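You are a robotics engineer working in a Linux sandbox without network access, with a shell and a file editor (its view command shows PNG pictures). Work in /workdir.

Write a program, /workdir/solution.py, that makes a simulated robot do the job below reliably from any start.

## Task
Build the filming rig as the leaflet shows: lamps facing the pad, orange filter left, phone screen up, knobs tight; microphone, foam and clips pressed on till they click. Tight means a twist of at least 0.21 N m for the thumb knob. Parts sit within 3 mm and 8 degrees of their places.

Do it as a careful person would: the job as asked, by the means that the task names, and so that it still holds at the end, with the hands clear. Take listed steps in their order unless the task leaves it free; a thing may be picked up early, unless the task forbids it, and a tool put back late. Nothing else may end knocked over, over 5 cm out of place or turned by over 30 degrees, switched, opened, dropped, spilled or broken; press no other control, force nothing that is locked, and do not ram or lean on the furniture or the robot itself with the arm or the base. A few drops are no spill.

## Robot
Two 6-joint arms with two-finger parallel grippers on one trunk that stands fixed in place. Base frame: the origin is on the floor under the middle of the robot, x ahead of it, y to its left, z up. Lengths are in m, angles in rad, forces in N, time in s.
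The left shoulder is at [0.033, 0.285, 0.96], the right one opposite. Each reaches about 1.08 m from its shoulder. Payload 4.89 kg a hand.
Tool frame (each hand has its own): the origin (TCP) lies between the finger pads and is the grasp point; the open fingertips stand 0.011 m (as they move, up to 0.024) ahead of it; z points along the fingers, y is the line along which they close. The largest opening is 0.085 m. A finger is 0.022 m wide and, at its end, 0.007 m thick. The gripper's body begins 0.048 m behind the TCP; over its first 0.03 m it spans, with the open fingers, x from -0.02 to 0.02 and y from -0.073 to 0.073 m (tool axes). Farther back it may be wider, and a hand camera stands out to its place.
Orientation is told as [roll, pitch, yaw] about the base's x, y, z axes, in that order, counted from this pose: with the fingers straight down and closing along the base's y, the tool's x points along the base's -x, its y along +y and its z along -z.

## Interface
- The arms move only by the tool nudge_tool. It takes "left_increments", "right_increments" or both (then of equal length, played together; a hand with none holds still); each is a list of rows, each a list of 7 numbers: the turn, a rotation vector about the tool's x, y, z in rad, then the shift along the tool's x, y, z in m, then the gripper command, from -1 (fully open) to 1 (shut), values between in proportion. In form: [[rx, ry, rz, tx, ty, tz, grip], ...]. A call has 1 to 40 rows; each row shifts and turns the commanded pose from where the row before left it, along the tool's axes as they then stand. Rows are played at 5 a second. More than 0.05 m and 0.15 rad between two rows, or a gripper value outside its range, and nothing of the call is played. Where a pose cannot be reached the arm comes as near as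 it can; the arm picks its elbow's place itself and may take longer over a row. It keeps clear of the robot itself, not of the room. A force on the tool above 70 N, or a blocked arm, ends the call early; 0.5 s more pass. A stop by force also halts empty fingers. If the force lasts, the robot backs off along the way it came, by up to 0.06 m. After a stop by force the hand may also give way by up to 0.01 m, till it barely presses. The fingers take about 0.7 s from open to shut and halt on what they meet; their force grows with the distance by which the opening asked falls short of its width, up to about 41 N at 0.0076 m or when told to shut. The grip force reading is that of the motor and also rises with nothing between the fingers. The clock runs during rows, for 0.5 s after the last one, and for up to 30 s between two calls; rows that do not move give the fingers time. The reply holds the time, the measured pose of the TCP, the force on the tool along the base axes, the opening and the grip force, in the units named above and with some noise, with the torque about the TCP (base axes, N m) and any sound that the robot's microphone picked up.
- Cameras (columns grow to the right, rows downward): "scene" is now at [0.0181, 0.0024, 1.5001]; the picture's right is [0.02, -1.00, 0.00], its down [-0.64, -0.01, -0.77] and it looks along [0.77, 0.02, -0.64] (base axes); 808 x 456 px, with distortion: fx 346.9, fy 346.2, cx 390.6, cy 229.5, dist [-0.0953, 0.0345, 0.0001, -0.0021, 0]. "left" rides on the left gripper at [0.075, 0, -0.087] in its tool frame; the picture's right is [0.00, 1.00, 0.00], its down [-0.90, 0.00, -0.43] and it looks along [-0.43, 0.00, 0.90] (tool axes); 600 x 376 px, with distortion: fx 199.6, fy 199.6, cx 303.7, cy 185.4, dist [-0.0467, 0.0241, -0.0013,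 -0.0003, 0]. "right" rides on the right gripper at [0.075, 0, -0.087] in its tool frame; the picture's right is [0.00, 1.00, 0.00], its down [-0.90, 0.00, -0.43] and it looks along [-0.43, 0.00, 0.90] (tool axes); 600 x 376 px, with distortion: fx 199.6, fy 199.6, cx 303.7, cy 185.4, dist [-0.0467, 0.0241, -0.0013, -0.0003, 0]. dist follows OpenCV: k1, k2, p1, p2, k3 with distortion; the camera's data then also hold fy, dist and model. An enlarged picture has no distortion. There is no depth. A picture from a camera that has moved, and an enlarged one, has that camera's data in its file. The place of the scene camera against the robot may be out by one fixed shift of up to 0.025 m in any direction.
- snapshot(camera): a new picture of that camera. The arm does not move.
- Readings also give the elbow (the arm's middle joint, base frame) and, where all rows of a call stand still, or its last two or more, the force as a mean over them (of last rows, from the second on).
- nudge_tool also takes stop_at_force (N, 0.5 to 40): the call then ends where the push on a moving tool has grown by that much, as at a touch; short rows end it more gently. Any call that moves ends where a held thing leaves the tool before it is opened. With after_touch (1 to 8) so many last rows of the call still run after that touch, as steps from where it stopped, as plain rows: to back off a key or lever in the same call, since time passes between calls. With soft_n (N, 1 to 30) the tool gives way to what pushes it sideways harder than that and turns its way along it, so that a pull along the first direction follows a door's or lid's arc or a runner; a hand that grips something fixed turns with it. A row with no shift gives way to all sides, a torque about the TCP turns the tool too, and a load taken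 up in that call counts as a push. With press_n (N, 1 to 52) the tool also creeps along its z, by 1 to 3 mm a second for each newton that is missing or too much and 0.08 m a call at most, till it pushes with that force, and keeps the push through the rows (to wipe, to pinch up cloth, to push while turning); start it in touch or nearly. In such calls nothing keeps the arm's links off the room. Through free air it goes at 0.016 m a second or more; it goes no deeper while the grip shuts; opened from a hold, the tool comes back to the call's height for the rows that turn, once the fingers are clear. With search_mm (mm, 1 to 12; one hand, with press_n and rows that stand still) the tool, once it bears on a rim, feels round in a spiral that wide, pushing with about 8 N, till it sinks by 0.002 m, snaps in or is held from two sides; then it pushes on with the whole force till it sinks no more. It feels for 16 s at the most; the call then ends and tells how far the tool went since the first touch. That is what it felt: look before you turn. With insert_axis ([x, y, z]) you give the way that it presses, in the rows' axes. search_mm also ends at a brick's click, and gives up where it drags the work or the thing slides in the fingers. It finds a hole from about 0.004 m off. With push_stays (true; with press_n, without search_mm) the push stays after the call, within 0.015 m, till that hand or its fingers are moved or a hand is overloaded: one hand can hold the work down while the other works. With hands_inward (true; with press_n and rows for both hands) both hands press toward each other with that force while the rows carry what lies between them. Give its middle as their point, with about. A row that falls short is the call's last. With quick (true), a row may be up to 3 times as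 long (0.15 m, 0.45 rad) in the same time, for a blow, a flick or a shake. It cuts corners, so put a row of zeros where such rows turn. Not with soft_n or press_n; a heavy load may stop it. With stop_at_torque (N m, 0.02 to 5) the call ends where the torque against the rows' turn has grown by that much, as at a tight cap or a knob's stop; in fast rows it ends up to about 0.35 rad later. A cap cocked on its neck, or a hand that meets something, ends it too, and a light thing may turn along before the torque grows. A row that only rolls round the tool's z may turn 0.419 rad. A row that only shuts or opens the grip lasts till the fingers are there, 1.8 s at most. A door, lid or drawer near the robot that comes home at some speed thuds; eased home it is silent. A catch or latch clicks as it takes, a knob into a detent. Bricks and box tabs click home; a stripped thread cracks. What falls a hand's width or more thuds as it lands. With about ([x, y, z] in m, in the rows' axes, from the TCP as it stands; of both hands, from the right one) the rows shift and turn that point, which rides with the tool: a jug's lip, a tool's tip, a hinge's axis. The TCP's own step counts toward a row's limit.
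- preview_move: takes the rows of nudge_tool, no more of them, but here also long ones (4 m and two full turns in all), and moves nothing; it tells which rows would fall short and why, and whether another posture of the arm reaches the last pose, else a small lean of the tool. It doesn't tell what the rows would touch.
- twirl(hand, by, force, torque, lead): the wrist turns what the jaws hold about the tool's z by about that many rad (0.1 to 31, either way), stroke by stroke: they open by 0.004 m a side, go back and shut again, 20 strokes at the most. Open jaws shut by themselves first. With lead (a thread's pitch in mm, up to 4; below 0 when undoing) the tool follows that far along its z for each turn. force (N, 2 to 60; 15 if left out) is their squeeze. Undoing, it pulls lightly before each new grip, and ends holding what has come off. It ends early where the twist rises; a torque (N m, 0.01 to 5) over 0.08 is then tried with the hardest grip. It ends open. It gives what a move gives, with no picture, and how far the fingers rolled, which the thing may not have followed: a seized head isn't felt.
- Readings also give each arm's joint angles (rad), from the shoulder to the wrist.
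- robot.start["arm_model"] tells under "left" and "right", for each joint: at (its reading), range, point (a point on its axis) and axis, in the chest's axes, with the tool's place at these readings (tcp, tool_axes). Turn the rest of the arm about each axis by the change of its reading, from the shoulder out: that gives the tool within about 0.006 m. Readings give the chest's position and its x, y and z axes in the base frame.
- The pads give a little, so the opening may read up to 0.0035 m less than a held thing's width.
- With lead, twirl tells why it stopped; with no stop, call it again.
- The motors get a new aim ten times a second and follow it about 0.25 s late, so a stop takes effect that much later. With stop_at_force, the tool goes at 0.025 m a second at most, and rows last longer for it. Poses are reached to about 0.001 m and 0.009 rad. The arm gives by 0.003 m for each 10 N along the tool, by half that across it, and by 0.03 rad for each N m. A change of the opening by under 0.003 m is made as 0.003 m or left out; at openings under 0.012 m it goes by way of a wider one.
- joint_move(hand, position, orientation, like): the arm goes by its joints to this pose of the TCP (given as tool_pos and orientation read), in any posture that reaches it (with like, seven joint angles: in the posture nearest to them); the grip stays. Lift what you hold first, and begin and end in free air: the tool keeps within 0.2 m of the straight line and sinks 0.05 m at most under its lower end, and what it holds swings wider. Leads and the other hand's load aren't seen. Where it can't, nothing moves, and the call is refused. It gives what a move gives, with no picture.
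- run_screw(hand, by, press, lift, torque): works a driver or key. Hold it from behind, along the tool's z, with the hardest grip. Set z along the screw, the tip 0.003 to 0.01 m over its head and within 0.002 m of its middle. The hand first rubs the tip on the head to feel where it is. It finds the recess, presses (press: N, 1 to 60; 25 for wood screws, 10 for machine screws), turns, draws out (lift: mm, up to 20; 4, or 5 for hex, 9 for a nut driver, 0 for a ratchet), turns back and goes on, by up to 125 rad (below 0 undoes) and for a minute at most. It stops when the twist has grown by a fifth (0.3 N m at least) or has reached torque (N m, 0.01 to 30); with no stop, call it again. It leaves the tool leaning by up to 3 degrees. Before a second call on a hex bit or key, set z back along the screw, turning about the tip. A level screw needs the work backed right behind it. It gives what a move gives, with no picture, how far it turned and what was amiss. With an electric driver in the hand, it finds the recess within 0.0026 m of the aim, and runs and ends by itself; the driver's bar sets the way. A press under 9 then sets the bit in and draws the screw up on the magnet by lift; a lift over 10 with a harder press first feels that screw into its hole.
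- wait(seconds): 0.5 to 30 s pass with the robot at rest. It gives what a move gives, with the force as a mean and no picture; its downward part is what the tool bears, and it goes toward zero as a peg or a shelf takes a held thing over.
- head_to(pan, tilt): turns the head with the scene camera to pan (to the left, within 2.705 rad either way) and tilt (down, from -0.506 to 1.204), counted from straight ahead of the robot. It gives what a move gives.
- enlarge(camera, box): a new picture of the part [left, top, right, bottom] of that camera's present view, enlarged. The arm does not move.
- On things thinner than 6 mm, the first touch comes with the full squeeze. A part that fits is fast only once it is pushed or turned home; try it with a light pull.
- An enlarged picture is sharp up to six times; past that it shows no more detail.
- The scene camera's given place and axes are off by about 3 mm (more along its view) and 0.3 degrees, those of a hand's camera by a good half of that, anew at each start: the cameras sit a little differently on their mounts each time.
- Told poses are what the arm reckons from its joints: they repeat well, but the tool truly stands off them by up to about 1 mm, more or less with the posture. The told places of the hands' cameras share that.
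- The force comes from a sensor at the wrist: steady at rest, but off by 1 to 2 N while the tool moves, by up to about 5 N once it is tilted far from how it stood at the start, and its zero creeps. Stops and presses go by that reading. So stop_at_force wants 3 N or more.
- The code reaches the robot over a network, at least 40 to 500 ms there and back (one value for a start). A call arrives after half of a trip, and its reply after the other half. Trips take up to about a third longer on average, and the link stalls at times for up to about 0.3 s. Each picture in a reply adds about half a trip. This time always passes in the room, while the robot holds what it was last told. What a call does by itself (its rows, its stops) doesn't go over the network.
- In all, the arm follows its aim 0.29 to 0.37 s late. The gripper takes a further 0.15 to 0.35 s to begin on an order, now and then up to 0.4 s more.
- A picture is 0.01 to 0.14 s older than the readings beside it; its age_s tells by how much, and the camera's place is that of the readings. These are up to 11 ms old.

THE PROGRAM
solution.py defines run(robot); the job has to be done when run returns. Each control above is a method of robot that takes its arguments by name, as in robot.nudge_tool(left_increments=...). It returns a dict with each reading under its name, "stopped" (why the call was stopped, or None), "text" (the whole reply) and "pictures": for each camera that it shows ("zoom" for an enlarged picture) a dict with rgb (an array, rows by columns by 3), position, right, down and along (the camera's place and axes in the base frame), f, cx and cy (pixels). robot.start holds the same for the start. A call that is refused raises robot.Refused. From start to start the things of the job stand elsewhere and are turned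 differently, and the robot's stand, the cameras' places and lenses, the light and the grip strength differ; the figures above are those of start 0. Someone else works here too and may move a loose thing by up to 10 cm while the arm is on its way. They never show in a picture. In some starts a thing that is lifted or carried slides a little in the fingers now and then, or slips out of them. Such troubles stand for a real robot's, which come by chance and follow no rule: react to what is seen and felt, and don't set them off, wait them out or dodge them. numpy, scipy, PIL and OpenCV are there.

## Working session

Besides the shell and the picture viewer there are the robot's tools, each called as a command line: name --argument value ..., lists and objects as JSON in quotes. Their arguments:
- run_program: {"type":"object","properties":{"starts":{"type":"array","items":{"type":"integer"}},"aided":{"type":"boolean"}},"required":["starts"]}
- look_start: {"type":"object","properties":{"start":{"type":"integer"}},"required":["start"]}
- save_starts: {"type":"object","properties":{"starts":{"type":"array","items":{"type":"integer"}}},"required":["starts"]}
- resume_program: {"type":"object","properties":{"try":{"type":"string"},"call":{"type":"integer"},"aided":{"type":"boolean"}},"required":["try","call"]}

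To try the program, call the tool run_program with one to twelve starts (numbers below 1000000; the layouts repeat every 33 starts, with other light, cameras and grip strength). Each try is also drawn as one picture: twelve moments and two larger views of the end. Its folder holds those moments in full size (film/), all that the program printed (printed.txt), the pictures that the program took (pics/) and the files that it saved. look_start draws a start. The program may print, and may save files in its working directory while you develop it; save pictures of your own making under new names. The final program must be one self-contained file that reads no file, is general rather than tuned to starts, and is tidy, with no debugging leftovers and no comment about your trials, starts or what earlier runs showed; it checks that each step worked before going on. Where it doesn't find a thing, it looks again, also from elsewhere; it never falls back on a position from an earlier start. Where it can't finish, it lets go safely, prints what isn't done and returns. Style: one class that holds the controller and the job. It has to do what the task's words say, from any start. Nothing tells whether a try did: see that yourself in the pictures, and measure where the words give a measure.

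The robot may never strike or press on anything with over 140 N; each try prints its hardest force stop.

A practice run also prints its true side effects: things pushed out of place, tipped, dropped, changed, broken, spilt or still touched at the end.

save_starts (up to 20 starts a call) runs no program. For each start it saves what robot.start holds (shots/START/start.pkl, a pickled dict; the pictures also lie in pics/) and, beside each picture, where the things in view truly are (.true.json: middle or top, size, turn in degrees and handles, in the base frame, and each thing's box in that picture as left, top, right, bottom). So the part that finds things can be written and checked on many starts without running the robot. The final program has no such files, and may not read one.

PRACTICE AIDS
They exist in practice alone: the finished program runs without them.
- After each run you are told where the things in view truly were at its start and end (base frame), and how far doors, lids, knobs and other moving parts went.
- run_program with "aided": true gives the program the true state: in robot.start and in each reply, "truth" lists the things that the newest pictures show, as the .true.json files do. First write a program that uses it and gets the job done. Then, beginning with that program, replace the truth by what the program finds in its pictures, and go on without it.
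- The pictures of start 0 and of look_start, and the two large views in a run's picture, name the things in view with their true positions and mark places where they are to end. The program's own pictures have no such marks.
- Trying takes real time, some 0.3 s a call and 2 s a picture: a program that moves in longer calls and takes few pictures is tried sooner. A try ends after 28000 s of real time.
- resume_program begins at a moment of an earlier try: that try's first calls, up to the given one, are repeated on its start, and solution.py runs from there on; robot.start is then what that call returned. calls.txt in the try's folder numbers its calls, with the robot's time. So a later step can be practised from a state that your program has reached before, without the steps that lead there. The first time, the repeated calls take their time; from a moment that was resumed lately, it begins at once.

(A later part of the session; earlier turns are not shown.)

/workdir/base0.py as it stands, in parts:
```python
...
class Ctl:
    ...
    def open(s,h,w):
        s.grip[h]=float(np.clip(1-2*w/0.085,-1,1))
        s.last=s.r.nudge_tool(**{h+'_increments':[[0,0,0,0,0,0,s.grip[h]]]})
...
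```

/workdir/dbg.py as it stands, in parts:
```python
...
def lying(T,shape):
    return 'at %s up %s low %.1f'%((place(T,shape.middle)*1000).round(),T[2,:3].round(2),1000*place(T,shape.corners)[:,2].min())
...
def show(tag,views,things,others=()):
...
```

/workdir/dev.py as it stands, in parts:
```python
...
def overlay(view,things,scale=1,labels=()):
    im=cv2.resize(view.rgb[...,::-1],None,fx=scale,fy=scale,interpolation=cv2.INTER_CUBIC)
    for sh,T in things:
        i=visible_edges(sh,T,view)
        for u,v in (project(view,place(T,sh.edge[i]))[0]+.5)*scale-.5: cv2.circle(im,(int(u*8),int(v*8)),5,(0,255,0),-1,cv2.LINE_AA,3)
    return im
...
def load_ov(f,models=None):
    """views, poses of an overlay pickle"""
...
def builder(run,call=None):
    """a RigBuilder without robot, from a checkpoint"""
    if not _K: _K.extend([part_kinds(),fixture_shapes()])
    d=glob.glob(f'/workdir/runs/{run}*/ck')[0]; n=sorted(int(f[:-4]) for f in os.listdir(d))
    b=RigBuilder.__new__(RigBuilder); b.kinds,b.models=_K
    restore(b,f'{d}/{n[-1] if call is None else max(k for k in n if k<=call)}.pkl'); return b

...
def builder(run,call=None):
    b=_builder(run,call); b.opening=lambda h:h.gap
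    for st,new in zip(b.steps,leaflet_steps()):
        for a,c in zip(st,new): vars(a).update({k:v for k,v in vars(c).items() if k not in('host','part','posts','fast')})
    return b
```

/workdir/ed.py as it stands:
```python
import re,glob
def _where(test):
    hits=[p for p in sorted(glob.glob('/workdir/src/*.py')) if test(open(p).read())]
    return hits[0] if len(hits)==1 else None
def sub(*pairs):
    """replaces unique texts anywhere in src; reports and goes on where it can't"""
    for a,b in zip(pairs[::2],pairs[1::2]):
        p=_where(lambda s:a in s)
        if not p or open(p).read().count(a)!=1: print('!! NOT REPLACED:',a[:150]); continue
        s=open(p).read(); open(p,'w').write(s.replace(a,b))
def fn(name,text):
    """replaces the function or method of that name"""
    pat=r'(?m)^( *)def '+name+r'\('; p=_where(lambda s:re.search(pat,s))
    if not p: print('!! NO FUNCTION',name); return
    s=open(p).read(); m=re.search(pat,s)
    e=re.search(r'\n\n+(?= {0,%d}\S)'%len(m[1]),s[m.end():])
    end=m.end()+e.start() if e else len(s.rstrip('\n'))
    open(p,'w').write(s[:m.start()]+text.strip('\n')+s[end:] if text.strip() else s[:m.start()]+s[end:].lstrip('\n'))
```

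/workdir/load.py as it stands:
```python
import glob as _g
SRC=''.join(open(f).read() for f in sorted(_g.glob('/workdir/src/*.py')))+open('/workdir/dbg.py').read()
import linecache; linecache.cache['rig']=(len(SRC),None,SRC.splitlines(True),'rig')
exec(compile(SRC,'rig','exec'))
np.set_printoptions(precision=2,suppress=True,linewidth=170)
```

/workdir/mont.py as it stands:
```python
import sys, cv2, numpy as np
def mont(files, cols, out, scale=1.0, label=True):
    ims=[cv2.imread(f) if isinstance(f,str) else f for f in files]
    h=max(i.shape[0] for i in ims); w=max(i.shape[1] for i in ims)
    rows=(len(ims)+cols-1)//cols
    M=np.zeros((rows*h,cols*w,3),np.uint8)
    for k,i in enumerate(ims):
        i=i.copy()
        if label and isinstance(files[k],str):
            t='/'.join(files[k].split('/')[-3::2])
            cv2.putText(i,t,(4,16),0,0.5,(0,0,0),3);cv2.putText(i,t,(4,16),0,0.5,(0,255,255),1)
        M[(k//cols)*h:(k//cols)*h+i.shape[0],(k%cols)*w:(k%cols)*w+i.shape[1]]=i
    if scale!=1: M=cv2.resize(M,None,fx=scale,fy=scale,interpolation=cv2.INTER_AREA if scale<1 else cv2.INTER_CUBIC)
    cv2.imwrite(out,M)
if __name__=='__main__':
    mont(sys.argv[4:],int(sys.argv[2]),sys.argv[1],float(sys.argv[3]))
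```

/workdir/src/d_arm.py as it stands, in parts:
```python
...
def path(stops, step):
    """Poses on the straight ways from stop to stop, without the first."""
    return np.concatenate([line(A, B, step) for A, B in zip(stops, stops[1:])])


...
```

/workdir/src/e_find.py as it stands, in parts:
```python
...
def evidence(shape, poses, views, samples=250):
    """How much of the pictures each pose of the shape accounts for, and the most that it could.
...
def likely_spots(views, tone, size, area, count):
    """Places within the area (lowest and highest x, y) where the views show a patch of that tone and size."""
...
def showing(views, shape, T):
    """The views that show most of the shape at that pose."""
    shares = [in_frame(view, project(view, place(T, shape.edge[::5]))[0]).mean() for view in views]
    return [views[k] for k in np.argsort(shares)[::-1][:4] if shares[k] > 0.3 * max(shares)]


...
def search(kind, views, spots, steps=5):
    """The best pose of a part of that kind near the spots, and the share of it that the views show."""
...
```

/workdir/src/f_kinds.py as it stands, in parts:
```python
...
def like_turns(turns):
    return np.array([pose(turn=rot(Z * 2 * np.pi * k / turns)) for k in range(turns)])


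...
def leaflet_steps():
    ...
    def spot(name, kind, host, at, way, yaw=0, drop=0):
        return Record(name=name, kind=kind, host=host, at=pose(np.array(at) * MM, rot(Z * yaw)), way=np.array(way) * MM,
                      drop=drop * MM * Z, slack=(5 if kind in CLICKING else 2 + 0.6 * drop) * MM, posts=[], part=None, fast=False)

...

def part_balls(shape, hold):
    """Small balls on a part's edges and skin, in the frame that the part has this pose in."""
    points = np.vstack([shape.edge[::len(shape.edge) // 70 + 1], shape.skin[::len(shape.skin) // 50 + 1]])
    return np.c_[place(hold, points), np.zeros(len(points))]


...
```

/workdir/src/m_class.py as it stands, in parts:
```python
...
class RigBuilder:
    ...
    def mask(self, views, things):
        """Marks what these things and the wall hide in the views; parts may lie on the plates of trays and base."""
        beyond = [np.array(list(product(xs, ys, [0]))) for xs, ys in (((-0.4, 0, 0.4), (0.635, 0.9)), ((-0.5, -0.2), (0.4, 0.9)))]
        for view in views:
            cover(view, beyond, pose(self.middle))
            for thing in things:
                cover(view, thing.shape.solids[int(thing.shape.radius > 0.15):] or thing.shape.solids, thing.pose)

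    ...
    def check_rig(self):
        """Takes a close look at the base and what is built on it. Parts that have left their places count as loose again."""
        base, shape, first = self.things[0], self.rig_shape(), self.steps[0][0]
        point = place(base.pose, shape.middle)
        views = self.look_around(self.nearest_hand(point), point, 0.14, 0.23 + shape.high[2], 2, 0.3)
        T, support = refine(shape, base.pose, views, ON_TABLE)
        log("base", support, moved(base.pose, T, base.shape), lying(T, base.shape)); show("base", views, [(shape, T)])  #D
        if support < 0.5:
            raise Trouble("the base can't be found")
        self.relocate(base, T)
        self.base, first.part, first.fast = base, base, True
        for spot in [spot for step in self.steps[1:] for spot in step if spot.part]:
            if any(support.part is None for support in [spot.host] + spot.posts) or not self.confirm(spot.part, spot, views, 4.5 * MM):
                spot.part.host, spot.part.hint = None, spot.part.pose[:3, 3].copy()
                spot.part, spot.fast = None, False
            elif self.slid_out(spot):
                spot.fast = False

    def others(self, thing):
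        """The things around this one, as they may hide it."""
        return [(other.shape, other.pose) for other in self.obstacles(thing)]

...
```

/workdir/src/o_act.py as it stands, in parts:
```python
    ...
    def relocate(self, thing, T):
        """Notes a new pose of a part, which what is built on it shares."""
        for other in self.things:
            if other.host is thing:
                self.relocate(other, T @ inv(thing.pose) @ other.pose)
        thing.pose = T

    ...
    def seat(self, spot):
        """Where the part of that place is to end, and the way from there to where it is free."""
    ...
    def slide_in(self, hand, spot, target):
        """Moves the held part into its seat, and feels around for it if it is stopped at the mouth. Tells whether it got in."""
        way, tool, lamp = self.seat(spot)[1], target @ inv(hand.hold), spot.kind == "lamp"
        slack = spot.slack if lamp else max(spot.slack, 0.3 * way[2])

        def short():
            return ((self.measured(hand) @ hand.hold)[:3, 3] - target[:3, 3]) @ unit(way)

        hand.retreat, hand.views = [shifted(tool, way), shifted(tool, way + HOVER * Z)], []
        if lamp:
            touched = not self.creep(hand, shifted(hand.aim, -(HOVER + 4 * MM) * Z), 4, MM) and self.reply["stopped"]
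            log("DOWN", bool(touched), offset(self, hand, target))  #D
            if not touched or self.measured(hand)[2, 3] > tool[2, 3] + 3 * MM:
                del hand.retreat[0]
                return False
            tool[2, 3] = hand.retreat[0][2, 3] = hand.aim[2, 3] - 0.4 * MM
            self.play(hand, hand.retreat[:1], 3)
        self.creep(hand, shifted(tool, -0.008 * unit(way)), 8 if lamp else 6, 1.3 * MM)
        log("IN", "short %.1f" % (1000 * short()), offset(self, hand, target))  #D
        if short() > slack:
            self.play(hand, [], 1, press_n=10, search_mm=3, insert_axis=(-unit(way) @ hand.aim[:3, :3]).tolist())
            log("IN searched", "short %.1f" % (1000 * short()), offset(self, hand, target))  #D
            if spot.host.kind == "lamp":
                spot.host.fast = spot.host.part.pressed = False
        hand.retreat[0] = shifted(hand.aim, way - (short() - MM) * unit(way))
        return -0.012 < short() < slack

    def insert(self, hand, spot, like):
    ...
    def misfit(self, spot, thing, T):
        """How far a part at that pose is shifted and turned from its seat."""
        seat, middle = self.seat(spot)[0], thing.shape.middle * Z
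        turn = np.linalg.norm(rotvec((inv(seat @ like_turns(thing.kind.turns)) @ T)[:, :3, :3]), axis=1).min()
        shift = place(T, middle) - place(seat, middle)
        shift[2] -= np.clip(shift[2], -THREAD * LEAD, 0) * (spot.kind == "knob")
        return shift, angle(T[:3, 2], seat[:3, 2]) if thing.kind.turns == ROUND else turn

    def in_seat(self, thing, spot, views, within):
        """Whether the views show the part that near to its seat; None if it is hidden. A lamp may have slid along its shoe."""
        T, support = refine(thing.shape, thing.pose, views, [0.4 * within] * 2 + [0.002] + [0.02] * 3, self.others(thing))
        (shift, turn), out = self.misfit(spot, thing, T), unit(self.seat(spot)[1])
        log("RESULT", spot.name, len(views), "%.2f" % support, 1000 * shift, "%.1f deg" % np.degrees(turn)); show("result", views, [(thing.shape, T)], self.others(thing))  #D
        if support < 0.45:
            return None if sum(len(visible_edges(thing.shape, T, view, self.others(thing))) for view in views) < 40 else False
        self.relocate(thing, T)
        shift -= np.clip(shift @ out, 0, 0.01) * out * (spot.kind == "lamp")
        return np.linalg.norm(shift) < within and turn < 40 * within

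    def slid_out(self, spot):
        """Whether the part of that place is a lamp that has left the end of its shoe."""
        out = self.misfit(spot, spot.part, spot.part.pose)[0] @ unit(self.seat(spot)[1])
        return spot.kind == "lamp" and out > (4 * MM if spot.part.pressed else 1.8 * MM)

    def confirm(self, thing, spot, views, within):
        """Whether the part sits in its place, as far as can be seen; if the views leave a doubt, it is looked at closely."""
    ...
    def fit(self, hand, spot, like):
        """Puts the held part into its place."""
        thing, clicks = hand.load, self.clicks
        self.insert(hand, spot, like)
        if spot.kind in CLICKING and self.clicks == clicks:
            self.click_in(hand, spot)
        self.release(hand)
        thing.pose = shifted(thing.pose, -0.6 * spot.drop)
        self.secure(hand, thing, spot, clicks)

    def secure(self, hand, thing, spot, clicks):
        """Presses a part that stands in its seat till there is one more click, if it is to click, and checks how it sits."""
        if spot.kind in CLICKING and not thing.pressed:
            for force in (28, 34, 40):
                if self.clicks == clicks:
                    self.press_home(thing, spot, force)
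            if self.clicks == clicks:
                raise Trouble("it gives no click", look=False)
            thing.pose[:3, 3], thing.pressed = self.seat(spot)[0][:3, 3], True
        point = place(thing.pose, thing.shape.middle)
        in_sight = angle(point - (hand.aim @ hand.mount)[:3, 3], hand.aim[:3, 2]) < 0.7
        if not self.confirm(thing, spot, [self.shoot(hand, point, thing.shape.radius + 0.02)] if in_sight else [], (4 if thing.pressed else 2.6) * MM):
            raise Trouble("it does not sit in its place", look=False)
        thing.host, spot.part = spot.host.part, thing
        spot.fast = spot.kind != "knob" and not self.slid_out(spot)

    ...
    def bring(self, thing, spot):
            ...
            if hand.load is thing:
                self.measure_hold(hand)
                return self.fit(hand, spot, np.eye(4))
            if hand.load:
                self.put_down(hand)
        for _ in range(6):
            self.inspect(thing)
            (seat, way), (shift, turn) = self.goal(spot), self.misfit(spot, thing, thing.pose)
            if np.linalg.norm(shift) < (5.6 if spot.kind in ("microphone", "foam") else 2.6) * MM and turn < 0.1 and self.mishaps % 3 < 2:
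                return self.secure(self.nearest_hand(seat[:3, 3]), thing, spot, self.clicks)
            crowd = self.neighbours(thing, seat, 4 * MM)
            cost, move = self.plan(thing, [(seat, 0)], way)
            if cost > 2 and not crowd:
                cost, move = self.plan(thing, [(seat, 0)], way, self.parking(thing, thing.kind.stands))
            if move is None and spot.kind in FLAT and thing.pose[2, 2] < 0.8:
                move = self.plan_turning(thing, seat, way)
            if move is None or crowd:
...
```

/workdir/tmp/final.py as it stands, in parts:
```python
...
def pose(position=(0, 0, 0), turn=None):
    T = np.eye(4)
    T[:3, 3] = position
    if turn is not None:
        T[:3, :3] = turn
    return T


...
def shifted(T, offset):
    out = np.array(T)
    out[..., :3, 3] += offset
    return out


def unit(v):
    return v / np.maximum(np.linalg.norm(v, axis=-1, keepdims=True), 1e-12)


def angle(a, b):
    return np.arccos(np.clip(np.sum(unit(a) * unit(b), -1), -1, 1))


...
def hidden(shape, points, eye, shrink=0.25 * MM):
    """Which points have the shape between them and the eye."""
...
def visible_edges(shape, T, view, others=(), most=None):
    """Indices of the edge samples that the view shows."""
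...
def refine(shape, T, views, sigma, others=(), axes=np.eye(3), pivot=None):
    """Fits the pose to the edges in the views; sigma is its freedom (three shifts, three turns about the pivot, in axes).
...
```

```bash
cd /workdir; export OMP_NUM_THREADS=1 PYTHONPATH=.:$PYTHONPATH
cat > tmp/e.py <<'E'
from ed import *
sub('slack=(5 if kind in CLICKING else 2 + 0.6 * drop) * MM','slack=(5 if kind in CLICKING else 4.5 if drop else 2) * MM',
'''        way, tool, lamp = self.seat(spot)[1], target @ inv(hand.hold), spot.kind == "lamp"
''','''        way, tool, lamp, clicks = self.seat(spot)[1], target @ inv(hand.hold), spot.kind == "lamp", self.clicks
''',
'''        if short() > slack:
''','''        if short() > slack and self.clicks == clicks:
''',
'''        return -0.012 < short() < slack
''','''        return self.clicks > clicks or -0.012 < short() < slack
''',
'''        thing.pose = shifted(thing.pose, -0.6 * spot.drop)
''','',
'''(4 if thing.pressed else 2.6) * MM):''','''leeway(thing)):''',
'''not self.confirm(spot.part, spot, views, 4.5 * MM):''','''not self.confirm(spot.part, spot, views, leeway(spot.part) + 2 * MM):''',
'''< (5.6 if spot.kind in ("microphone", "foam") else 2.6) * MM and turn < 0.1 and self.mishaps % 3 < 2:''',
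'''< leeway(thing) + 3 * MM * (spot.kind in ("microphone", "foam")) and turn < 40 * leeway(thing) and self.mishaps % 3 < 2:''',
'''def part_balls(shape, hold):''','''def leeway(thing):
    """How far from its seat a part may seem to be and still count as in it; a click tells more than a picture does."""
    return (7 if thing.pressed and thing.kind.name in CLICKING else 2.6) * MM


def part_balls(shape, hold):''')
fn('in_seat','''
    def in_seat(self, thing, spot, views, within):
        """Whether the views show the part that near to its seat; None if it is hidden. A lamp may have slid along its shoe."""
        (seat, way), shape, others = self.seat(spot), thing.shape, self.others(thing)
        seats = seat @ like_turns(thing.kind.turns)
        T, support = max((refine(shape, guess, views, [min(0.4 * within, 0.002)] * 2 + [0.002] + [0.02] * 3, others)
                          for guess in (seats[np.abs(seats - thing.pose).sum((1, 2)).argmin()], thing.pose)), key=lambda fit: fit[1])
        shift, turn = self.misfit(spot, thing, T)
        log("RESULT", spot.name, len(views), "%.2f" % support, 1000 * shift, "%.1f deg" % np.degrees(turn)); show("result", views, [(shape, T)], others)  #D
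        if support < 0.45:
            return None if sum(len(visible_edges(shape, T, view, others)) for view in views) < 40 else False
        self.relocate(thing, T)
        shift -= np.clip(shift @ unit(way), 0, 0.01) * unit(way) * (spot.kind == "lamp")
        return np.linalg.norm(shift) < within and turn < 40 * within and shape.radius * angle(T[:3, 2], seat[:3, 2]) < 2 * within
''')
E
python tmp/e.py
cat > tmp/t.py <<'E'
from dev import *
b=builder('028_start19',741); sp=b.steps[8][0]; th=sp.part
vs,Ts=load_ov('runs/028_start19/ov/0741_result.pkl' if os.path.exists('runs/028_start19/ov/0741_result.pkl') else glob.glob('runs/028_start19/ov/0741_result*.pkl')[0],b.models)
load.log=lambda *a:print(*a); load.show=lambda *a:None
print(b.in_seat(th,sp,vs,2.6*MM))
E
python tmp/t.py; python sm.py 028 130 14 | grep -v "PLAN.*True" | head -120
```

```text
RESULT bridge 1 0.90 [ 0.71  0.15 -0.08] 0.2 deg
True
== 028_start4 results 43 | 818 2153  1323 cpu 207 MB 405 | The rig is built.
   38 [] stock lamp 
   58 [pad] host base 2 support 0.90 d [ 0.83 -2.76 0.43] r [-0.01 -0.01 -0.08] lean [-0.01 0.01]
   79 [microphone] hold [0.91 0.83 0.87 0.8 0.89 0.78 0.91] d [ 2.9 0.2 -0.9] r [-0.7 0.3 -0. ] open 17.9 1 SLID
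   83 [microphone] host base 2 support 0.86 d [-2.84 0.38 1.15] r [ 0.03 -0.01 0.12] lean [-0.02 -0.02]
   91 [microphone] IN short 14.5 off [ 1. 1.4 14.5]
   106 [foam] pick foam left gap 50.0 support 1.00 d [-0.1 3.3 -0.2] r [-0. -0.1 0.1]
   140 [left lamp 2.22] pick lamp left gap 52.3 support 0.97 d [-2.7 -0.7 -0.1] r [ 0. -0. 0.3]
   160 [left lamp 2.22] TROUBLE its part can't be found
   196 [left lamp 2.22] base 0.69 d [-3.6 -0.2 0. ] r [ 0. -0. -0.2] at [801. 111. 762.] up [-0. 0. 1.] low 741.5
   196 [left lamp 2.22] RESULT pad 2 0.78 [3.43 0.2 0.58] 0.2 deg
   ... 48 more
== 028_start13 results 55 | 1029 2511  1635 cpu 279 MB 427 | The rig is built.
   62 [pad] IN short 5.3 off [-0.1 0.1 5.3]
   63 [pad] IN searched short 3.0 off [1.4 1.5 3. ]
   76 [pad] IN short 5.1 off [ 0.1 -0.1 5.1]
   77 [pad] IN searched short 2.9 off [1.4 1.4 2.9]
   94 [microphone] hold [0.95 0.89 0.9 0.83 0.89 0.82 0.95] d [ 1.2 -0.2 -2.5] r [-0.4 -0.9 0. ] open 18.0 1 SLID
   110 [microphone] IN short 14.9 off [ 0.9 0.9 14.9]
   118 [microphone] inspect foam support 0.66 of [0.6 0.6 0.65 0.65 0.66 0.62] [0.54 0.55 0.58 0.58 0.59 0.56] d [-0.1 -1. 1. ] r [-0.8 -1.3 -2. ] at 
   154 [right lamp] pick lamp left gap 59.7 support 0.88 d [-3.1 -0.6 -0.2] r [-0.2 -0.3 0. ]
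   163 [right lamp] host base 2 support 0.87 d [ 0.28 -3.1 -0.69] r [ 0.11 0.12 -0.18] lean [-0.02 -0.13]
   ... 53 more
== 028_start15 results 48 | 819 2286  1342 cpu 212 MB 407 | The rig is built.
   397 [right knob] TROUBLE the fingers did not close on it
   ... 13 more
== 028_start17 results 70 | 948 2476  1547 cpu 267 MB 433 | The rig is built.
   89 [microphone] IN short 12.0 off [ 0.6 1.9 12. ]
   141 [right lamp] host base 2 support 0.81 d [-0.04 2.54 -1.33] r [-0.05 0.02 -0.26] lean [0.22 0.04]
   236 [right battery ] IN short 23.4 off [-0.3 -0.1 23.4]
   ... 38 more
== 028_start18 results 47 | 915 2525  1453 cpu 196 MB 393 | The rig is built.
   64 [pad] IN short 3.1 off [ 0.2 -0. 3.1]
   65 [pad] IN searched short 3.0 off [ 0.2 -0.5 3. ]
   74 [pad] IN short 3.0 off [0.1 0.1 3. ]
   75 [pad] IN searched short 3.1 off [0.8 0.5 3.1]
   84 [pad] IN short 3.1 off [ 0.3 -0.3 3.1]
   85 [pad] IN searched short 3.2 off [-0.3 -0.6 3.2]
   95 [pad] IN short 5.2 off [-0.1 -0.2 5.2]
   96 [pad] IN searched short 2.8 off [ 1.6 -0.5 2.8]
   126 [microphone] IN short 11.2 off [ 0.1 0.6 11.2]
   ... 31 more
== 028_start19 results 87 | 1554 4036  2799 cpu 753 MB 467 | ose on it: left upright, right upright, bridge, left knob, right knob, phone, left clip, right clip.
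   64 [pad] IN short 3.0 off [-0.2 0.1 3. ]
   65 [pad] IN searched short 3.1 off [-0.2 0.2 3.1]
   78 [pad] IN short 2.9 off [-0.3 0. 2.9]
   79 [pad] IN searched short 3.1 off [-0.2 -0.4 3.1]
   89 [pad] IN short 3.7 off [ 0.8 -0.4 3.7]
   90 [pad] IN searched short 3.0 off [1.3 0.3 3. ]
   102 [pad] IN short 3.2 off [-0.9 0.1 3.2]
   103 [pad] IN searched short 3.3 off [-1.6 0.5 3.3]
   112 [pad] IN short 4.2 off [-0.3 0.5 4.2]
   113 [pad] IN searched short 3.1 off [0.2 0.7 3.1]
   123 [pad] IN short 3.2 off [-0. -0.7 3.2]
   124 [pad] IN searched short 3.0 off [-0.2 -2. 3. ]
   129 [pad] PUT off [0.6 0.2 0.3] r [-0.1 -0.1 -0.3] F [-0.1 0.2 0.4]
   ... 192 more
== 028_start21 results 34 | 820 2045  1280 cpu 164 MB 378 | The rig is built.
   60 [pad] IN short 5.2 off [ 0.7 -0.4 5.2]
   61 [pad] IN searched short 2.6 off [0.7 0.7 2.6]
   86 [microphone] IN short 13.9 off [-0.1 0.8 13.9]
   137 [left lamp] host base 2 support 0.74 d [0.4 2.6 0.39] r [-0.15 -0.01 -0.23] lean [-0.04 0.07]
   214 [right battery ] PLAN right battery 5.87 right False tilt [44.99 45. ] w 37.80
   226 [right battery ] PUT off [-0.5 0.7 0.8] r [ 0.1 -0.1 0.1] F [1. 1.5 0.2]
   ... 18 more
== 028_start22 results 35 | 738 2029  1228 cpu 140 MB 378 | The rig is built.
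   62 [pad] IN short 2.8 off [-0.4 0.8 2.8]
   88 [microphone] IN short 13.7 off [ 0.3 0.4 13.7]
   109 [foam] hold [0.89 0.8 0.82 0.71 0.89 0.72 0.76] d [0.1 0. 2.9] r [ 0.3 7.1 -0. ] open 25.9 1 SLID
   115 [foam] hold [0.86 0.72 0.76 0.49 0.86 0.78 0.82] d [-2.2 0.1 2. ] r [-0. 10.4 0.1] open 29.0 4 SLID
   147 [left lamp] host base 2 support 0.80 d [ 2.7 -0.12 -0.1 ] r [-0.03 -0.1 -0.29] lean [0.01 0.03]
   ... 20 more
```

```bash
cd /workdir; for s in 4 13 15 17 18 21 22; do echo "== $s"; grep "TROUBLE\|IN searched\|CLIP ASIDE\|PUSHED [34]\|PUT\|HEARD.*\(thud\|pop\|crash\)" logs/028_start$s.log | sed 's/ r \[.*//' | cut -c1-100; done
```

```text
== 4
  92   255 IN searched short 1.5 off [1.5 2.1 1.5]
 130   347 IN searched short -0.8 off [ 1.2 -1.3 -0.8]
 160   419 TROUBLE its part can't be found
 196   511 TROUBLE its part can't be found
 437  1107 IN searched short -0.5 off [-2.3 -0.7 -0.5]
== 13
  63   190 IN searched short 3.0 off [1.4 1.5 3. ]
  77   219 IN searched short 2.9 off [1.4 1.4 2.9]
 111   291 IN searched short 1.0 off [1.1 2.5 1. ]
 143   364 IN searched short -1.9 off [ 0.7  1.4 -1.9]
 181   444 TROUBLE it is not where it was
 223   576 TROUBLE it is not where it was
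 376   969 IN searched short -0.3 off [-1.1  4.6 -0.3]
 480  1194 IN searched short -0.1 off [-0.5  2.3 -0.1]
 509  1267 IN searched short 12.0 off [-1.  -2.1 12. ]
 514  1275 TROUBLE it slipped out of the fingers
== 15
 397  1033 TROUBLE the fingers did not close on it
 402  1043 TROUBLE it is not where it was
== 17
  90   264 IN searched short -0.5 off [ 1.5  2.1 -0.5]
 120   332 IN searched short -1.2 off [-1.9  0.  -1.2]
 237   601 IN searched short -0.6 off [-1.3  0.4 -0.6]
 383   928    HEARD ['heard: thud']
 384   930 TROUBLE it slipped out of the fingers
 436  1076 PUT off [ 1.   0.3 -0.7]
 455  1131 PUT off [ 3.  -0.8 -0.4]
 480  1195 TROUBLE it slipped out of the fingers
 672  1733 TROUBLE it slipped out of the fingers
 842  2218 IN searched short 1.2 off [-1.7  0.3  1.2]
 878  2308 TROUBLE no grip serves
 882  2317 TROUBLE no grip serves
 900  2367 PUT off [-0.9 -0.   0.1]
== 18
  65   210 IN searched short 3.0 off [ 0.2 -0.5  3. ]
  75   244 IN searched short 3.1 off [0.8 0.5 3.1]
  85   277 IN searched short 3.2 off [-0.3 -0.6  3.2]
  96   304 IN searched short 2.8 off [ 1.6 -0.5  2.8]
 127   386 IN searched short -1.4 off [-0.3  1.  -1.4]
 167   478 IN searched short -0.4 off [ 0.2 -1.1 -0.4]
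 270   740 TROUBLE it is not where it was
 313   868 TROUBLE it is not where it was
 365  1014 PUT off [ 0.4 -0.7 -0.4]
== 21
  61   202 IN searched short 2.6 off [0.7 0.7 2.6]
  87   268 IN searched short 0.4 off [0.1 3.6 0.4]
 226   610 PUT off [-0.5  0.7  0.8]
 730  1838 PUT off [-0.4  0.3  0.6]
 732  1841 TROUBLE it has to be gripped anew
== 22
  89   275 IN searched short 0.3 off [0.  3.8 0.3]
 127   369 IN searched short -4.1 off [ 0.1 -1.7 -4.1]
```

```bash
cd /workdir; export OMP_NUM_THREADS=1 PYTHONPATH=.:$PYTHONPATH; for s in 21 22 4 17; do awk '/PLAN microphone/{p=1} /PLAN foam/{p=0} p' logs/028_start$s.log | grep "PLAN\|pick\|hold\|host\|IN \|RESULT" | cut -c1-140; done; grep -h "inspect microphone" logs/028_start{21,22,4,17}.log | cut -c1-170;  python mont.py tmp/m.png 3 0.75 $(ls runs/028_start22/ov/00[6-9]*_{inspect,pick,hold}*.jpg | tail -6)
```

```text
  69   221 PLAN microphone 0.00 right True tilt [0.37 0.08] w 17.80
  72   228 pick microphone right gap 37.8 support 0.96 d [ 0.   0.1 -0. ] r [-0.  0.  0.]
  77   238 hold [0.92 0.92] d [ 0.8 -0.1  0.5] r [-0.1 -0.1  0. ] open 17.6 1 
  81   248 host base 2 support 0.93 d [ 0.15 -0.43 -0.29] r [ 0.   -0.03  0.33] lean [-0.02 -0.09]
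  83   250 hold [0.93 0.93] d [0.3 0.  0.1] r [0.  0.6 0. ] open 17.6 4 
  86   256 IN short 13.9 off [-0.1  0.8 13.9] r [ 0.1  0.1 -0.1] F [0.5 0.8 0.4]
  87   268 IN searched short 0.4 off [0.1 3.6 0.4] r [-0.7  0.6  0.4] F [-0.3  0.3  6.9]
  93   279 RESULT microphone 1 0.98 [ 0.16 -0.11  0.5 ] 0.5 deg
  70   224 PLAN microphone 0.00 right True tilt [0.21 0.05] w 17.80
  73   231 pick microphone right gap 37.8 support 0.97 d [-0.3  0.1 -0. ] r [-0.  0. -0.]
  78   241 hold [0.94 0.94] d [ 0.5 -0.1  0.3] r [-0.2 -0.2  0. ] open 17.8 1 
  82   251 host base 2 support 0.84 d [-0.53 -0.05  0.32] r [-0.01  0.05  0.3 ] lean [0.11 0.  ]
  84   254 hold [0.94 0.94] d [ 0.3  0.1 -0. ] r [-0.1  0.4 -0. ] open 17.8 4 
  88   263 IN short 13.7 off [ 0.3  0.4 13.7] r [-0.2 -0.  -0.1] F [-0.6 -0.7  0.1]
  89   275 IN searched short 0.3 off [0.  3.8 0.3] r [-0.5 -0.   0.5] F [-0.4 -1.   7.2]
  95   286 RESULT microphone 1 0.99 [ 0.39 -0.27  0.42] 0.3 deg
  71   208 PLAN microphone 0.23 right True tilt [14.78 15.  ] w 17.80
  74   215 pick microphone right gap 37.8 support 0.95 d [-0.4 -0.1  0. ] r [ 0.   0.1 -0. ]
  79   226 hold [0.91 0.83 0.87 0.8  0.89 0.78 0.91] d [ 2.9  0.2 -0.9] r [-0.7  0.3 -0. ] open 17.9 1 SLID
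  83   236 host base 2 support 0.86 d [-2.84  0.38  1.15] r [ 0.03 -0.01  0.12] lean [-0.02 -0.02]
  85   240 hold [0.97 0.97] d [-1.  -0.2  0.3] r [ 0.3 -0.8  0.1] open 17.9 4 
  91   252 IN short 14.5 off [ 1.   1.4 14.5] r [ 0.3 -0.2 -0.2] F [1.4 0.4 0.2]
  92   255 IN searched short 1.5 off [1.5 2.1 1.5] r [ 0.6 -1.1 -0.1] F [ 1.9 -0.2  4.5]
  98   267 RESULT microphone 1 0.97 [ 0.9  -0.22 -0.71] 0.4 deg
  70   205 PLAN microphone 0.23 right True tilt [14.9 14.9] w 17.80
  73   212 pick microphone right gap 37.8 support 0.98 d [-1.3 -1.2  0. ] r [ 0.1 -0.   0. ]
  78   222 hold [0.94 0.89 0.9  0.82 0.92 0.88 0.76] d [1.2 0.1 0.9] r [ 0.2 -0.2  0. ] open 18.0 1 
  82   232 host base 2 support 0.87 d [-0.59 -1.54  0.89] r [0.06 0.11 0.29] lean [ 0.2  -0.01]
  84   235 hold [0.94 0.94] d [ 0.1 -0.1  0.1] r [0.1 0.1 0. ] open 18.0 4 
  89   245 IN short 12.0 off [ 0.6  1.9 12. ] r [ 0.5 -0.3 -0.1] F [-0.1  2.8 -1.9]
  90   264 IN searched short -0.5 off [ 1.5  2.1 -0.5] r [-1.  -0.1 -0.5] F [-1.9  0.7  6.7]
  96   274 RESULT microphone 1 0.99 [ 0.2  -0.22 -0.26] 0.5 deg
  69   221 inspect microphone support 0.91 of [0.9  0.91] [0.75 0.76] d [ 3.  -1.8  1.1] r [-0.4  0.  11.6] at [ 890. -436.  793.] up [-0.   -0.01  1.  ] low 749.1
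  70   224 inspect microphone support 0.96 of [0.96 0.95] [0.84 0.84] d [ 2.1 -1.9  1.3] r [-0.2 -0.1 -0.1] at [ 890. -435.  793.] up [ 0. -0.  1.] low 749.3
  71   208 inspect microphone support 0.98 of [0.98 0.98] [0.82 0.82] d [ 3.6 -1.7  0.6] r [-0.2 -0.1 -0. ] at [ 889. -287.  792.] up [ 0. -0.  1.] low 748.6
  70   205 inspect microphone support 0.94 of [0.94 0.94] [0.81 0.82] d [ 3.7 -0.8  0.3] r [-0.1  0.1 20.4] at [ 891. -336.  792.] up [-0. -0.  1.] low 748.3
```

View /workdir/tmp/m.png

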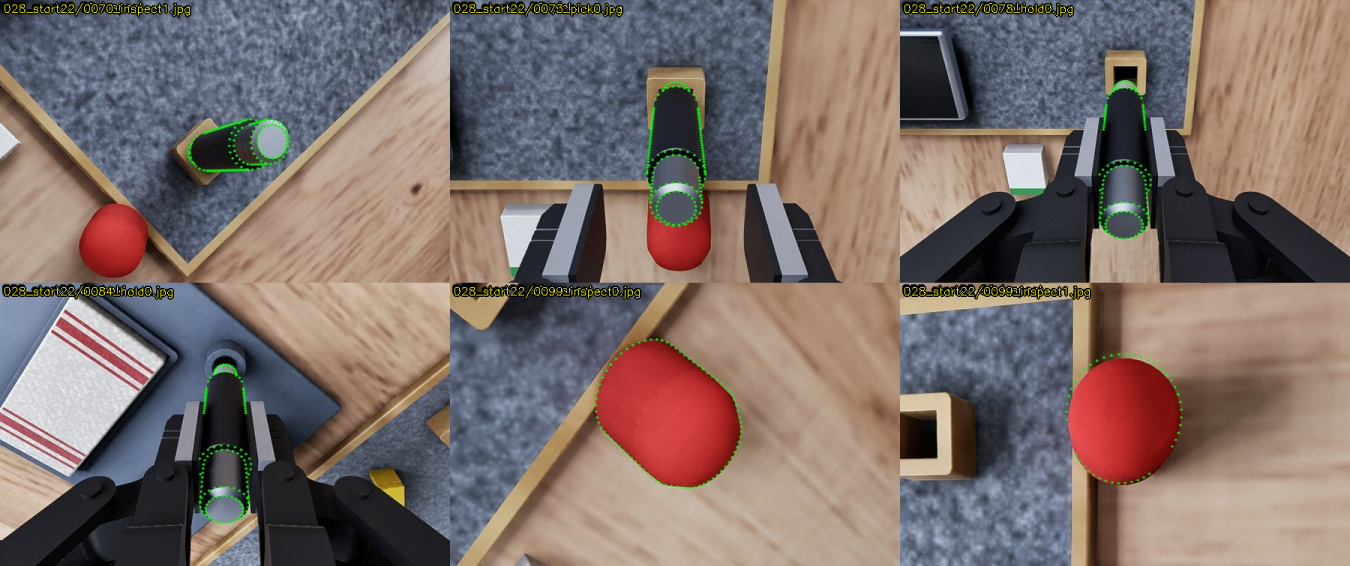

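```bash
cd /workdir; export OMP_NUM_THREADS=1 PYTHONPATH=.:$PYTHONPATH; cat > tmp/t.py <<'E'
from dev import *
import re
def nums(s): return np.array([float(x) for x in re.findall(r'-?\d+\.?\d*',s)])
for kind,nxt in (('microphone','foam'),('foam','lamp')):
  print(kind)
  for f in sorted(glob.glob('logs/02[6-8]_*.log')):
    run=f[5:-4]; L=open(f).read().splitlines(); p=0; ins=[]; hold=None; hd=[]
    for l in L:
        if 'PLAN '+kind in l: p=1; ins=[]; hd=[]; pl=l.split('True')[-1]
        elif p and 'RESULT' in l: break
        elif p and ' IN ' in l: ins.append(l)
        elif p and re.match(r'\s*\d+\s+\d+ hold',l): hold=int(l.split()[0]); hd.append(nums(l.split(' d [')[1])[:6])
    if not ins: continue
    vs,Ts=pickle.load(open(glob.glob(f'runs/{run}/ov/{hold:04d}_hold*.pkl')[0],'rb')); R=vs[0]['tool'][:3,:3]
    o=[nums(l.split('off')[1])[:3] for l in ins]
    ex=unit(R[:,0]*[1,1,0]); ey=np.cross(-Z,ex)
    print(run,len(ins),'first z',o[0][2],'final tool xy %.1f %.1f'%(o[-1]@ex,o[-1]@ey),'z',o[-1][2],'| hold change x %.1f z %.1f ry %.1f'%tuple(np.sum(hd,0)[[0,2,4]]),pl)
E
python tmp/t.py
```

```text
microphone
026_start1 1 first z 1.1 final tool xy 0.1 0.1 z 1.1 | hold change x 0.0 z 0.5 ry 0.3  tilt [14.81 14.97] w 17.80
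026_start12 1 first z 0.3 final tool xy -0.3 -0.2 z 0.3 | hold change x 1.1 z 0.2 ry 0.9  tilt [14.77 14.99] w 17.80
026_start2 2 first z 13.6 final tool xy 0.6 0.3 z 0.1 | hold change x 0.8 z 0.6 ry -0.6  tilt [0.82 0.03] w 17.80
026_start4 2 first z 12.5 final tool xy -3.6 1.2 z -0.5 | hold change x 1.1 z 0.4 ry 0.0  tilt [14.75 14.98] w 17.80
026_start5 1 first z 0.7 final tool xy 0.2 0.9 z 0.7 | hold change x 1.0 z -0.6 ry -1.0  tilt [1.45 0.14] w 17.80
027_start10 1 first z 0.4 final tool xy -0.2 0.6 z 0.4 | hold change x 1.7 z 0.6 ry 0.4  tilt [14.15 15.04] w 17.80
027_start14 1 first z 0.5 final tool xy -0.2 -0.1 z 0.5 | hold change x 0.3 z 0.8 ry 0.2  tilt [14.86 14.97] w 17.80
027_start16 2 first z 12.1 final tool xy 1.1 2.0 z -1.1 | hold change x 0.0 z 0.5 ry 0.3  tilt [0.16 0.11] w 17.80
027_start45 2 first z 11.7 final tool xy 0.2 -1.6 z -0.1 | hold change x 0.9 z 0.1 ry 0.3  tilt [14.63 15.13] w 17.80
027_start6 2 first z 13.6 final tool xy -0.2 1.0 z 1.0 | hold change x 0.0 z -0.1 ry 0.4  tilt [0.3  0.13] w 17.80
027_start8 2 first z 13.8 final tool xy 0.7 2.2 z -0.0 | hold change x -0.6 z -0.3 ry 0.9  tilt [14.04 15.14] w 17.80
027_start9 1 first z 0.4 final tool xy 0.2 -0.1 z 0.4 | hold change x -0.2 z -0.6 ry 0.6  tilt [0.29 0.2 ] w 17.80
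028_start13 2 first z 14.9 final tool xy -1.8 -2.0 z 1.0 | hold change x 0.7 z -1.6 ry -0.6  tilt [0.47 0.21] w 17.80
028_start15 1 first z 1.1 final tool xy 0.4 0.2 z 1.1 | hold change x -0.1 z 0.4 ry -0.1  tilt [0.05 0.01] w 17.80
028_start17 2 first z 12.0 final tool xy 2.5 -0.6 z -0.5 | hold change x 1.3 z 1.0 ry -0.1  tilt [14.9 14.9] w 17.80
028_start18 2 first z 11.2 final tool xy 1.0 0.3 z -1.4 | hold change x -0.6 z -0.9 ry -0.1  tilt [15.02 14.95] w 17.80
028_start19 1 first z -0.3 final tool xy 0.7 0.3 z -0.3 | hold change x -2.0 z 0.0 ry -0.1  tilt [14.9  15.08] w 17.80
028_start21 2 first z 13.9 final tool xy 3.5 -0.8 z 0.4 | hold change x 1.1 z 0.6 ry 0.5  tilt [0.37 0.08] w 17.80
028_start22 2 first z 13.7 final tool xy 2.4 -2.9 z 0.3 | hold change x 0.8 z 0.3 ry 0.2  tilt [0.21 0.05] w 17.80
028_start4 2 first z 14.5 final tool xy 2.6 0.3 z 1.5 | hold change x 1.9 z -0.6 ry -0.5  tilt [14.78 15.  ] w 17.80
foam
026_start1 1 first z -0.4 final tool xy 0.3 -0.2 z -0.4 | hold change x 0.1 z -0.6 ry 0.1  tilt [15.3  15.31] w 30.00
026_start12 1 first z -0.3 final tool xy 0.0 0.0 z -0.3 | hold change x -1.0 z -0.6 ry 0.0  tilt [15.18 15.61] w 30.00
026_start2 1 first z 0.5 final tool xy -0.2 1.3 z 0.5 | hold change x -0.2 z 0.7 ry 0.6  tilt [30.49 59.71] w 30.00
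026_start4 2 first z 14.1 final tool xy 1.4 1.1 z -0.9 | hold change x 0.7 z 0.9 ry -0.1  tilt [38.91 44.7 ] w 30.00
026_start5 2 first z 13.3 final tool xy -1.6 0.2 z -0.3 | hold change x 1.4 z 0.2 ry -0.1  tilt [14.62 14.63] w 30.00
027_start10 1 first z -1.2 final tool xy 0.7 0.3 z -1.2 | hold change x -0.2 z -0.2 ry 0.2  tilt [14.16 30.04] w 30.00
027_start14 1 first z -1.3 final tool xy -1.0 0.1 z -1.3 | hold change x 0.8 z -0.6 ry 0.2  tilt [15.53 15.5 ] w 30.00
027_start16 1 first z -0.8 final tool xy 0.4 -1.0 z -0.8 | hold change x 0.0 z 0.6 ry -0.2  tilt [0.57 0.09] w 30.00
027_start45 1 first z -1.3 final tool xy 0.5 -0.3 z -1.3 | hold change x 1.5 z -0.6 ry 0.7  tilt [15.17 16.47] w 30.00
027_start6 2 first z 11.9 final tool xy 1.1 2.1 z -0.6 | hold change x -0.3 z -2.1 ry -0.6  tilt [60.59 30.22] w 30.00
027_start8 2 first z 15.5 final tool xy -0.8 1.7 z 5.1 | hold change x -0.8 z -0.5 ry -0.2  tilt [1.25 0.31] w 30.00
027_start9 2 first z 14.7 final tool xy 1.7 -1.9 z -0.8 | hold change x 0.8 z -0.3 ry 3.8  tilt [11.21 29.98] w 30.00
028_start13 2 first z 14.0 final tool xy -1.0 -1.2 z -1.9 | hold change x -0.1 z -0.9 ry 0.1  tilt [1.54 0.34] w 30.00
028_start15 1 first z -0.2 final tool xy 0.4 0.8 z -0.2 | hold change x 0.9 z 0.3 ry -0.1  tilt [0.1  0.02] w 30.00
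028_start17 2 first z 13.5 final tool xy -1.8 0.7 z -1.2 | hold change x 1.0 z 1.6 ry -0.1  tilt [14.37 15.17] w 30.00
028_start18 2 first z 14.2 final tool xy 1.1 -0.4 z -0.4 | hold change x -1.4 z -1.2 ry -0.1  tilt [0.02 0.18] w 30.00
028_start19 2 first z 12.6 final tool xy 1.1 -0.2 z -1.5 | hold change x 1.0 z -0.6 ry 0.3  tilt [0.6 0.2] w 30.00
028_start21 1 first z 0.2 final tool xy 1.3 -0.7 z 0.2 | hold change x 0.6 z 0.5 ry 0.0  tilt [1.55 0.44] w 30.00
028_start22 2 first z 6.0 final tool xy -1.7 0.4 z -4.1 | hold change x -2.0 z 4.9 ry 17.4  tilt [19.71  0.38] w 30.00
028_start4 2 first z 14.5 final tool xy 1.1 -1.4 z -0.8 | hold change x 1.0 z 1.6 ry 0.4  tilt [38.06 44.73] w 30.00
```

```bash
cd /workdir; export OMP_NUM_THREADS=1 PYTHONPATH=.:$PYTHONPATH; grep -n "stock lamp\|stock knob\|TROUBLE" -B1 logs/028_start4.log | grep -v "^--" | cut -c1-150 | head -40; grep "inspect lamp\|^ *[0-9]* *[0-9]* base \| rig " logs/028_start4.log | cut -c1-190; ls runs/028_start4/ov | grep survey | head -30 | tr '\n' ' '
```

```text
51-  38   102   shares [0.66] [0.66]
52:  38   102 stock lamp at [598. 322. 760.] up [ 0. -1.  0.] low 740.0 
53-  38   102   shares [0.36] [-0.64]
54:  38   102 stock lamp  
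55-  38   102   shares [0.98] [0.98]
56:  38   102 stock knob at [ 830. -140.  757.] up [ 0. -0.  1.] low 747.9 
57-  38   102   shares [0.92] [0.92]
58:  38   102 stock knob at [766. 350. 758.] up [-0. -0.  1.] low 748.3 
221- 160   419 ==== checkpoint lamp real 421 cpu 84 MB 362
222: 160   419 TROUBLE its part can't be found
265- 196   511   shares [0.68] [-0.32]
266: 196   511 stock lamp  
267: 196   511 TROUBLE its part can't be found
312- 232   611   shares [0.36] [0.36]
313: 232   611 stock lamp at [695. -76. 772.] up [ 0. -0.  1.] low 747.9 
  38   102 base 0.93 d [-0.8  1.8  0.1] r [ 0.   0.  -0.3] at [804. 114. 760.] up [-0. -0.  1.] low 740.3
 137   360 inspect lamp support 0.91 of [0.91 0.85] [0.71 0.65] d [-0.2  2.   0.2] r [-0.2  0.2 -0.1] at [597. 324. 760.] up [-0. -1.  0.] low 740.2
 192   491 rig [0.66 0.65] d [ 0.9 -0.1 -1.4] r [-0.1  0.1  0.2]
 196   511 base 0.69 d [-3.6 -0.2  0. ] r [ 0.  -0.  -0.2] at [801. 111. 762.] up [-0.  0.  1.] low 741.5
 228   591 rig [0.61 0.59] d [ 3.4  0.  -1.5] r [-0.1  0.1  0.1]
 232   611 base 0.70 d [ 2.5 -0.3 -0.1] r [-0.  -0.  -0.1] at [804. 111. 762.] up [-0.  0.  1.] low 741.4
 237   635 inspect lamp support 0.81 of [0.81 0.81] [0.65 0.66] d [-1.5  2.2  0.3] r [0.1 0.2 0.3] at [693. -74. 773.] up [-0.  0.  1.] low 748.1
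 810  2130 base 0.65 d [-1.4  0.6  0.1] r [ 0.   0.  -0.2] at [803. 115. 761.] up [-0.  0.  1.] low 740.7
0038_survey.pkl 0038_survey0.jpg 0038_survey1.jpg 0038_survey10.jpg 0038_survey11.jpg 0038_survey12.jpg 0038_survey13.jpg 0038_survey14.jpg 0038_survey2.jpg 0038_survey3.jpg 0038_survey4.jpg 0038_survey5.jpg 0038_survey6.jpg 0038_survey7.jpg 0038_survey8.jpg 0038_survey9.jpg 0196_survey.pkl 0196_survey0.jpg 0196_survey1.jpg 0196_survey10.jpg 0196_survey11.jpg 0196_survey12.jpg 0196_survey13.jpg 0196_survey14.jpg 0196_survey2.jpg 0196_survey3.jpg 0196_survey4.jpg 0196_survey5.jpg 0196_survey6.jpg 0196_survey7.jpg 
```

```bash
cd /workdir; export OMP_NUM_THREADS=1 PYTHONPATH=.:$PYTHONPATH; cat > tmp/t.py <<'E'
from dev import *
load.log=lambda *a:print(*a); load.show=lambda *a:None
for ck,n in ((38,38),(196,196),(232,232)):
    b=builder('028_start4',ck if ck!=232 else 260); vs,Ts=load_ov(f'runs/028_start4/ov/{n:04d}_survey.pkl',b.models)
    lamp=min([t for t in b.things if t.kind.name=='lamp'],key=lambda t:9 if t.pose is not None and t.pose[1,3]>0.1 else 0); lamp.pose=None
    b.mask(vs,b.fixtures); b.mask(vs,[t for t in b.things if t.pose is not None and not (ck==38 and t.kind.name=='knob')])
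    k=lamp.kind
    for tone in k.tones: print(n,tone,[(1000*s[:2]).round().tolist() for s in likely_spots(vs,tone,.8*k.shape.radius,b.area,4)])
    spots=[s for tone in k.tones for s in likely_spots(vs,tone,.8*k.shape.radius,b.area,4)]
    t=time.time(); T,m=search(k,vs,spots); print('  all',lying(T,k.shape),m,time.time()-t)
    T,m=search(k,vs,[np.array([.694,-.075,.76])]); print('  true',lying(T,k.shape),m, evidence(k.shape,T[None],vs))
    if n==196:
        ims=[overlay(v,[(k.shape,T)]) for v in showing(vs,k.shape,T)][:2]; cv2.imwrite('tmp/m.png',np.hstack(ims))
E
python tmp/t.py
```

```text
Traceback (most recent call last):
  File "/workdir/tmp/t.py", line 6, in <module>
    b.mask(vs,b.fixtures); b.mask(vs,[t for t in b.things if t.pose is not None and not (ck==38 and t.kind.name=='knob')])
    ~~~~~~^^^^^^^^^^^^^^^
  File "rig", line 1356, in mask
    cover(view, beyond, pose(self.middle))
                             ^^^^^^^^^^^
AttributeError: 'RigBuilder' object has no attribute 'middle'
```

View /workdir/tmp/m.png

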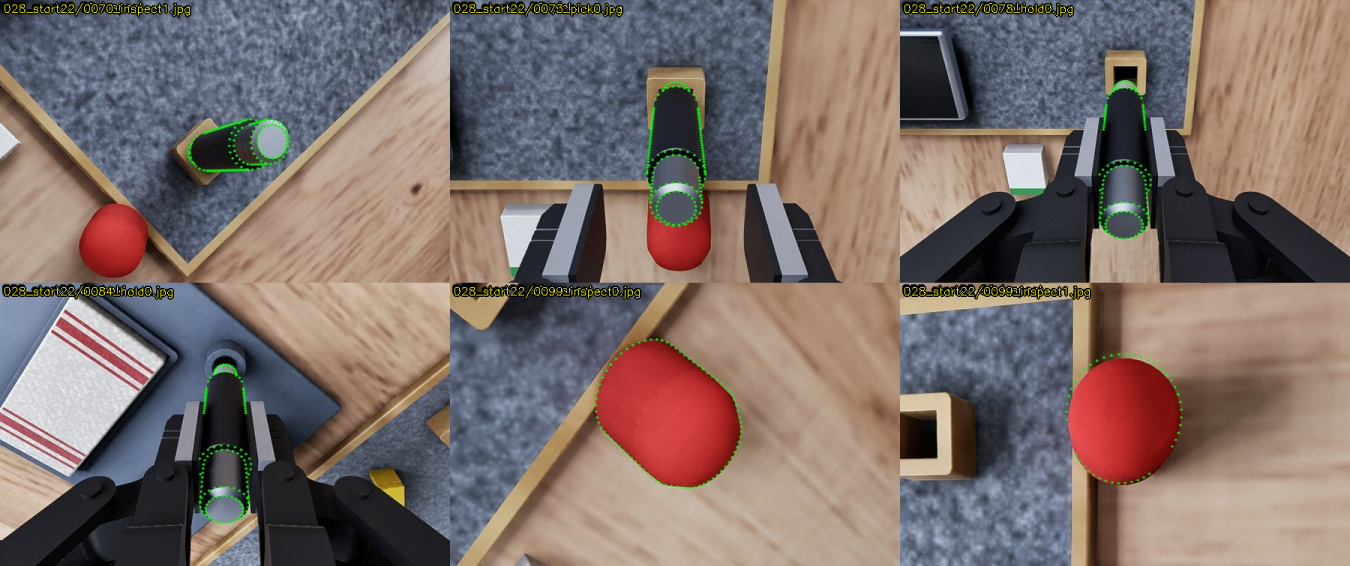

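```bash
cd /workdir; export OMP_NUM_THREADS=1 PYTHONPATH=.:$PYTHONPATH; sed -i 's/((38,38),(196,196),(232,232))/((70,38),(196,196),(232,232))/' tmp/t.py; python tmp/t.py
```

```text
38 hole [[697.0, -90.0], [740.0, -160.0], [690.0, -62.0], [742.0, -190.0]]
38 dark [[837.0, 190.0], [867.0, 35.0], [862.0, 3.0], [685.0, -77.0]]
38 yellow [[765.0, -147.0], [720.0, -155.0], [855.0, 310.0], [872.0, 333.0]]
  all at [695. -76. 772.] up [ 0. -0.  1.] low 747.8 0.35366455479116465 4.6651647090911865
  true at [695. -76. 772.] up [ 0. -0.  1.] low 748.0 0.36583128931988995 (array([0.]), array([0.01]))
196 hole [[700.0, -90.0], [742.0, -160.0], [545.0, -192.0], [745.0, -320.0]]
196 dark [[760.0, 163.0], [870.0, 25.0], [862.0, -2.0], [545.0, -157.0]]
196 yellow [[762.0, -150.0], [722.0, -157.0], [857.0, 285.0], [740.0, -132.0]]
  all at [ 530. -147.  765.] up [ 0. -0.  1.] low 740.0 0.6781730004100979 3.511503219604492
  true at [695. -76. 772.] up [0. 0. 1.] low 747.7 0.45270703042878563 (array([0.]), array([0.]))
232 hole [[697.0, -92.0], [740.0, -160.0], [690.0, -65.0], [747.0, -132.0]]
232 dark [[867.0, 15.0], [760.0, 160.0], [837.0, 190.0], [860.0, -12.0]]
232 yellow [[765.0, -147.0], [727.0, -157.0], [857.0, 285.0], [875.0, 308.0]]
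  all at [695. -76. 772.] up [ 0. -0.  1.] low 747.9 0.36098361590707445 3.7277743816375732
  true at [693. -77. 773.] up [-0.08 -0.    1.  ] low 747.6 0.3658703395492306 (array([0.]), array([0.01]))
```

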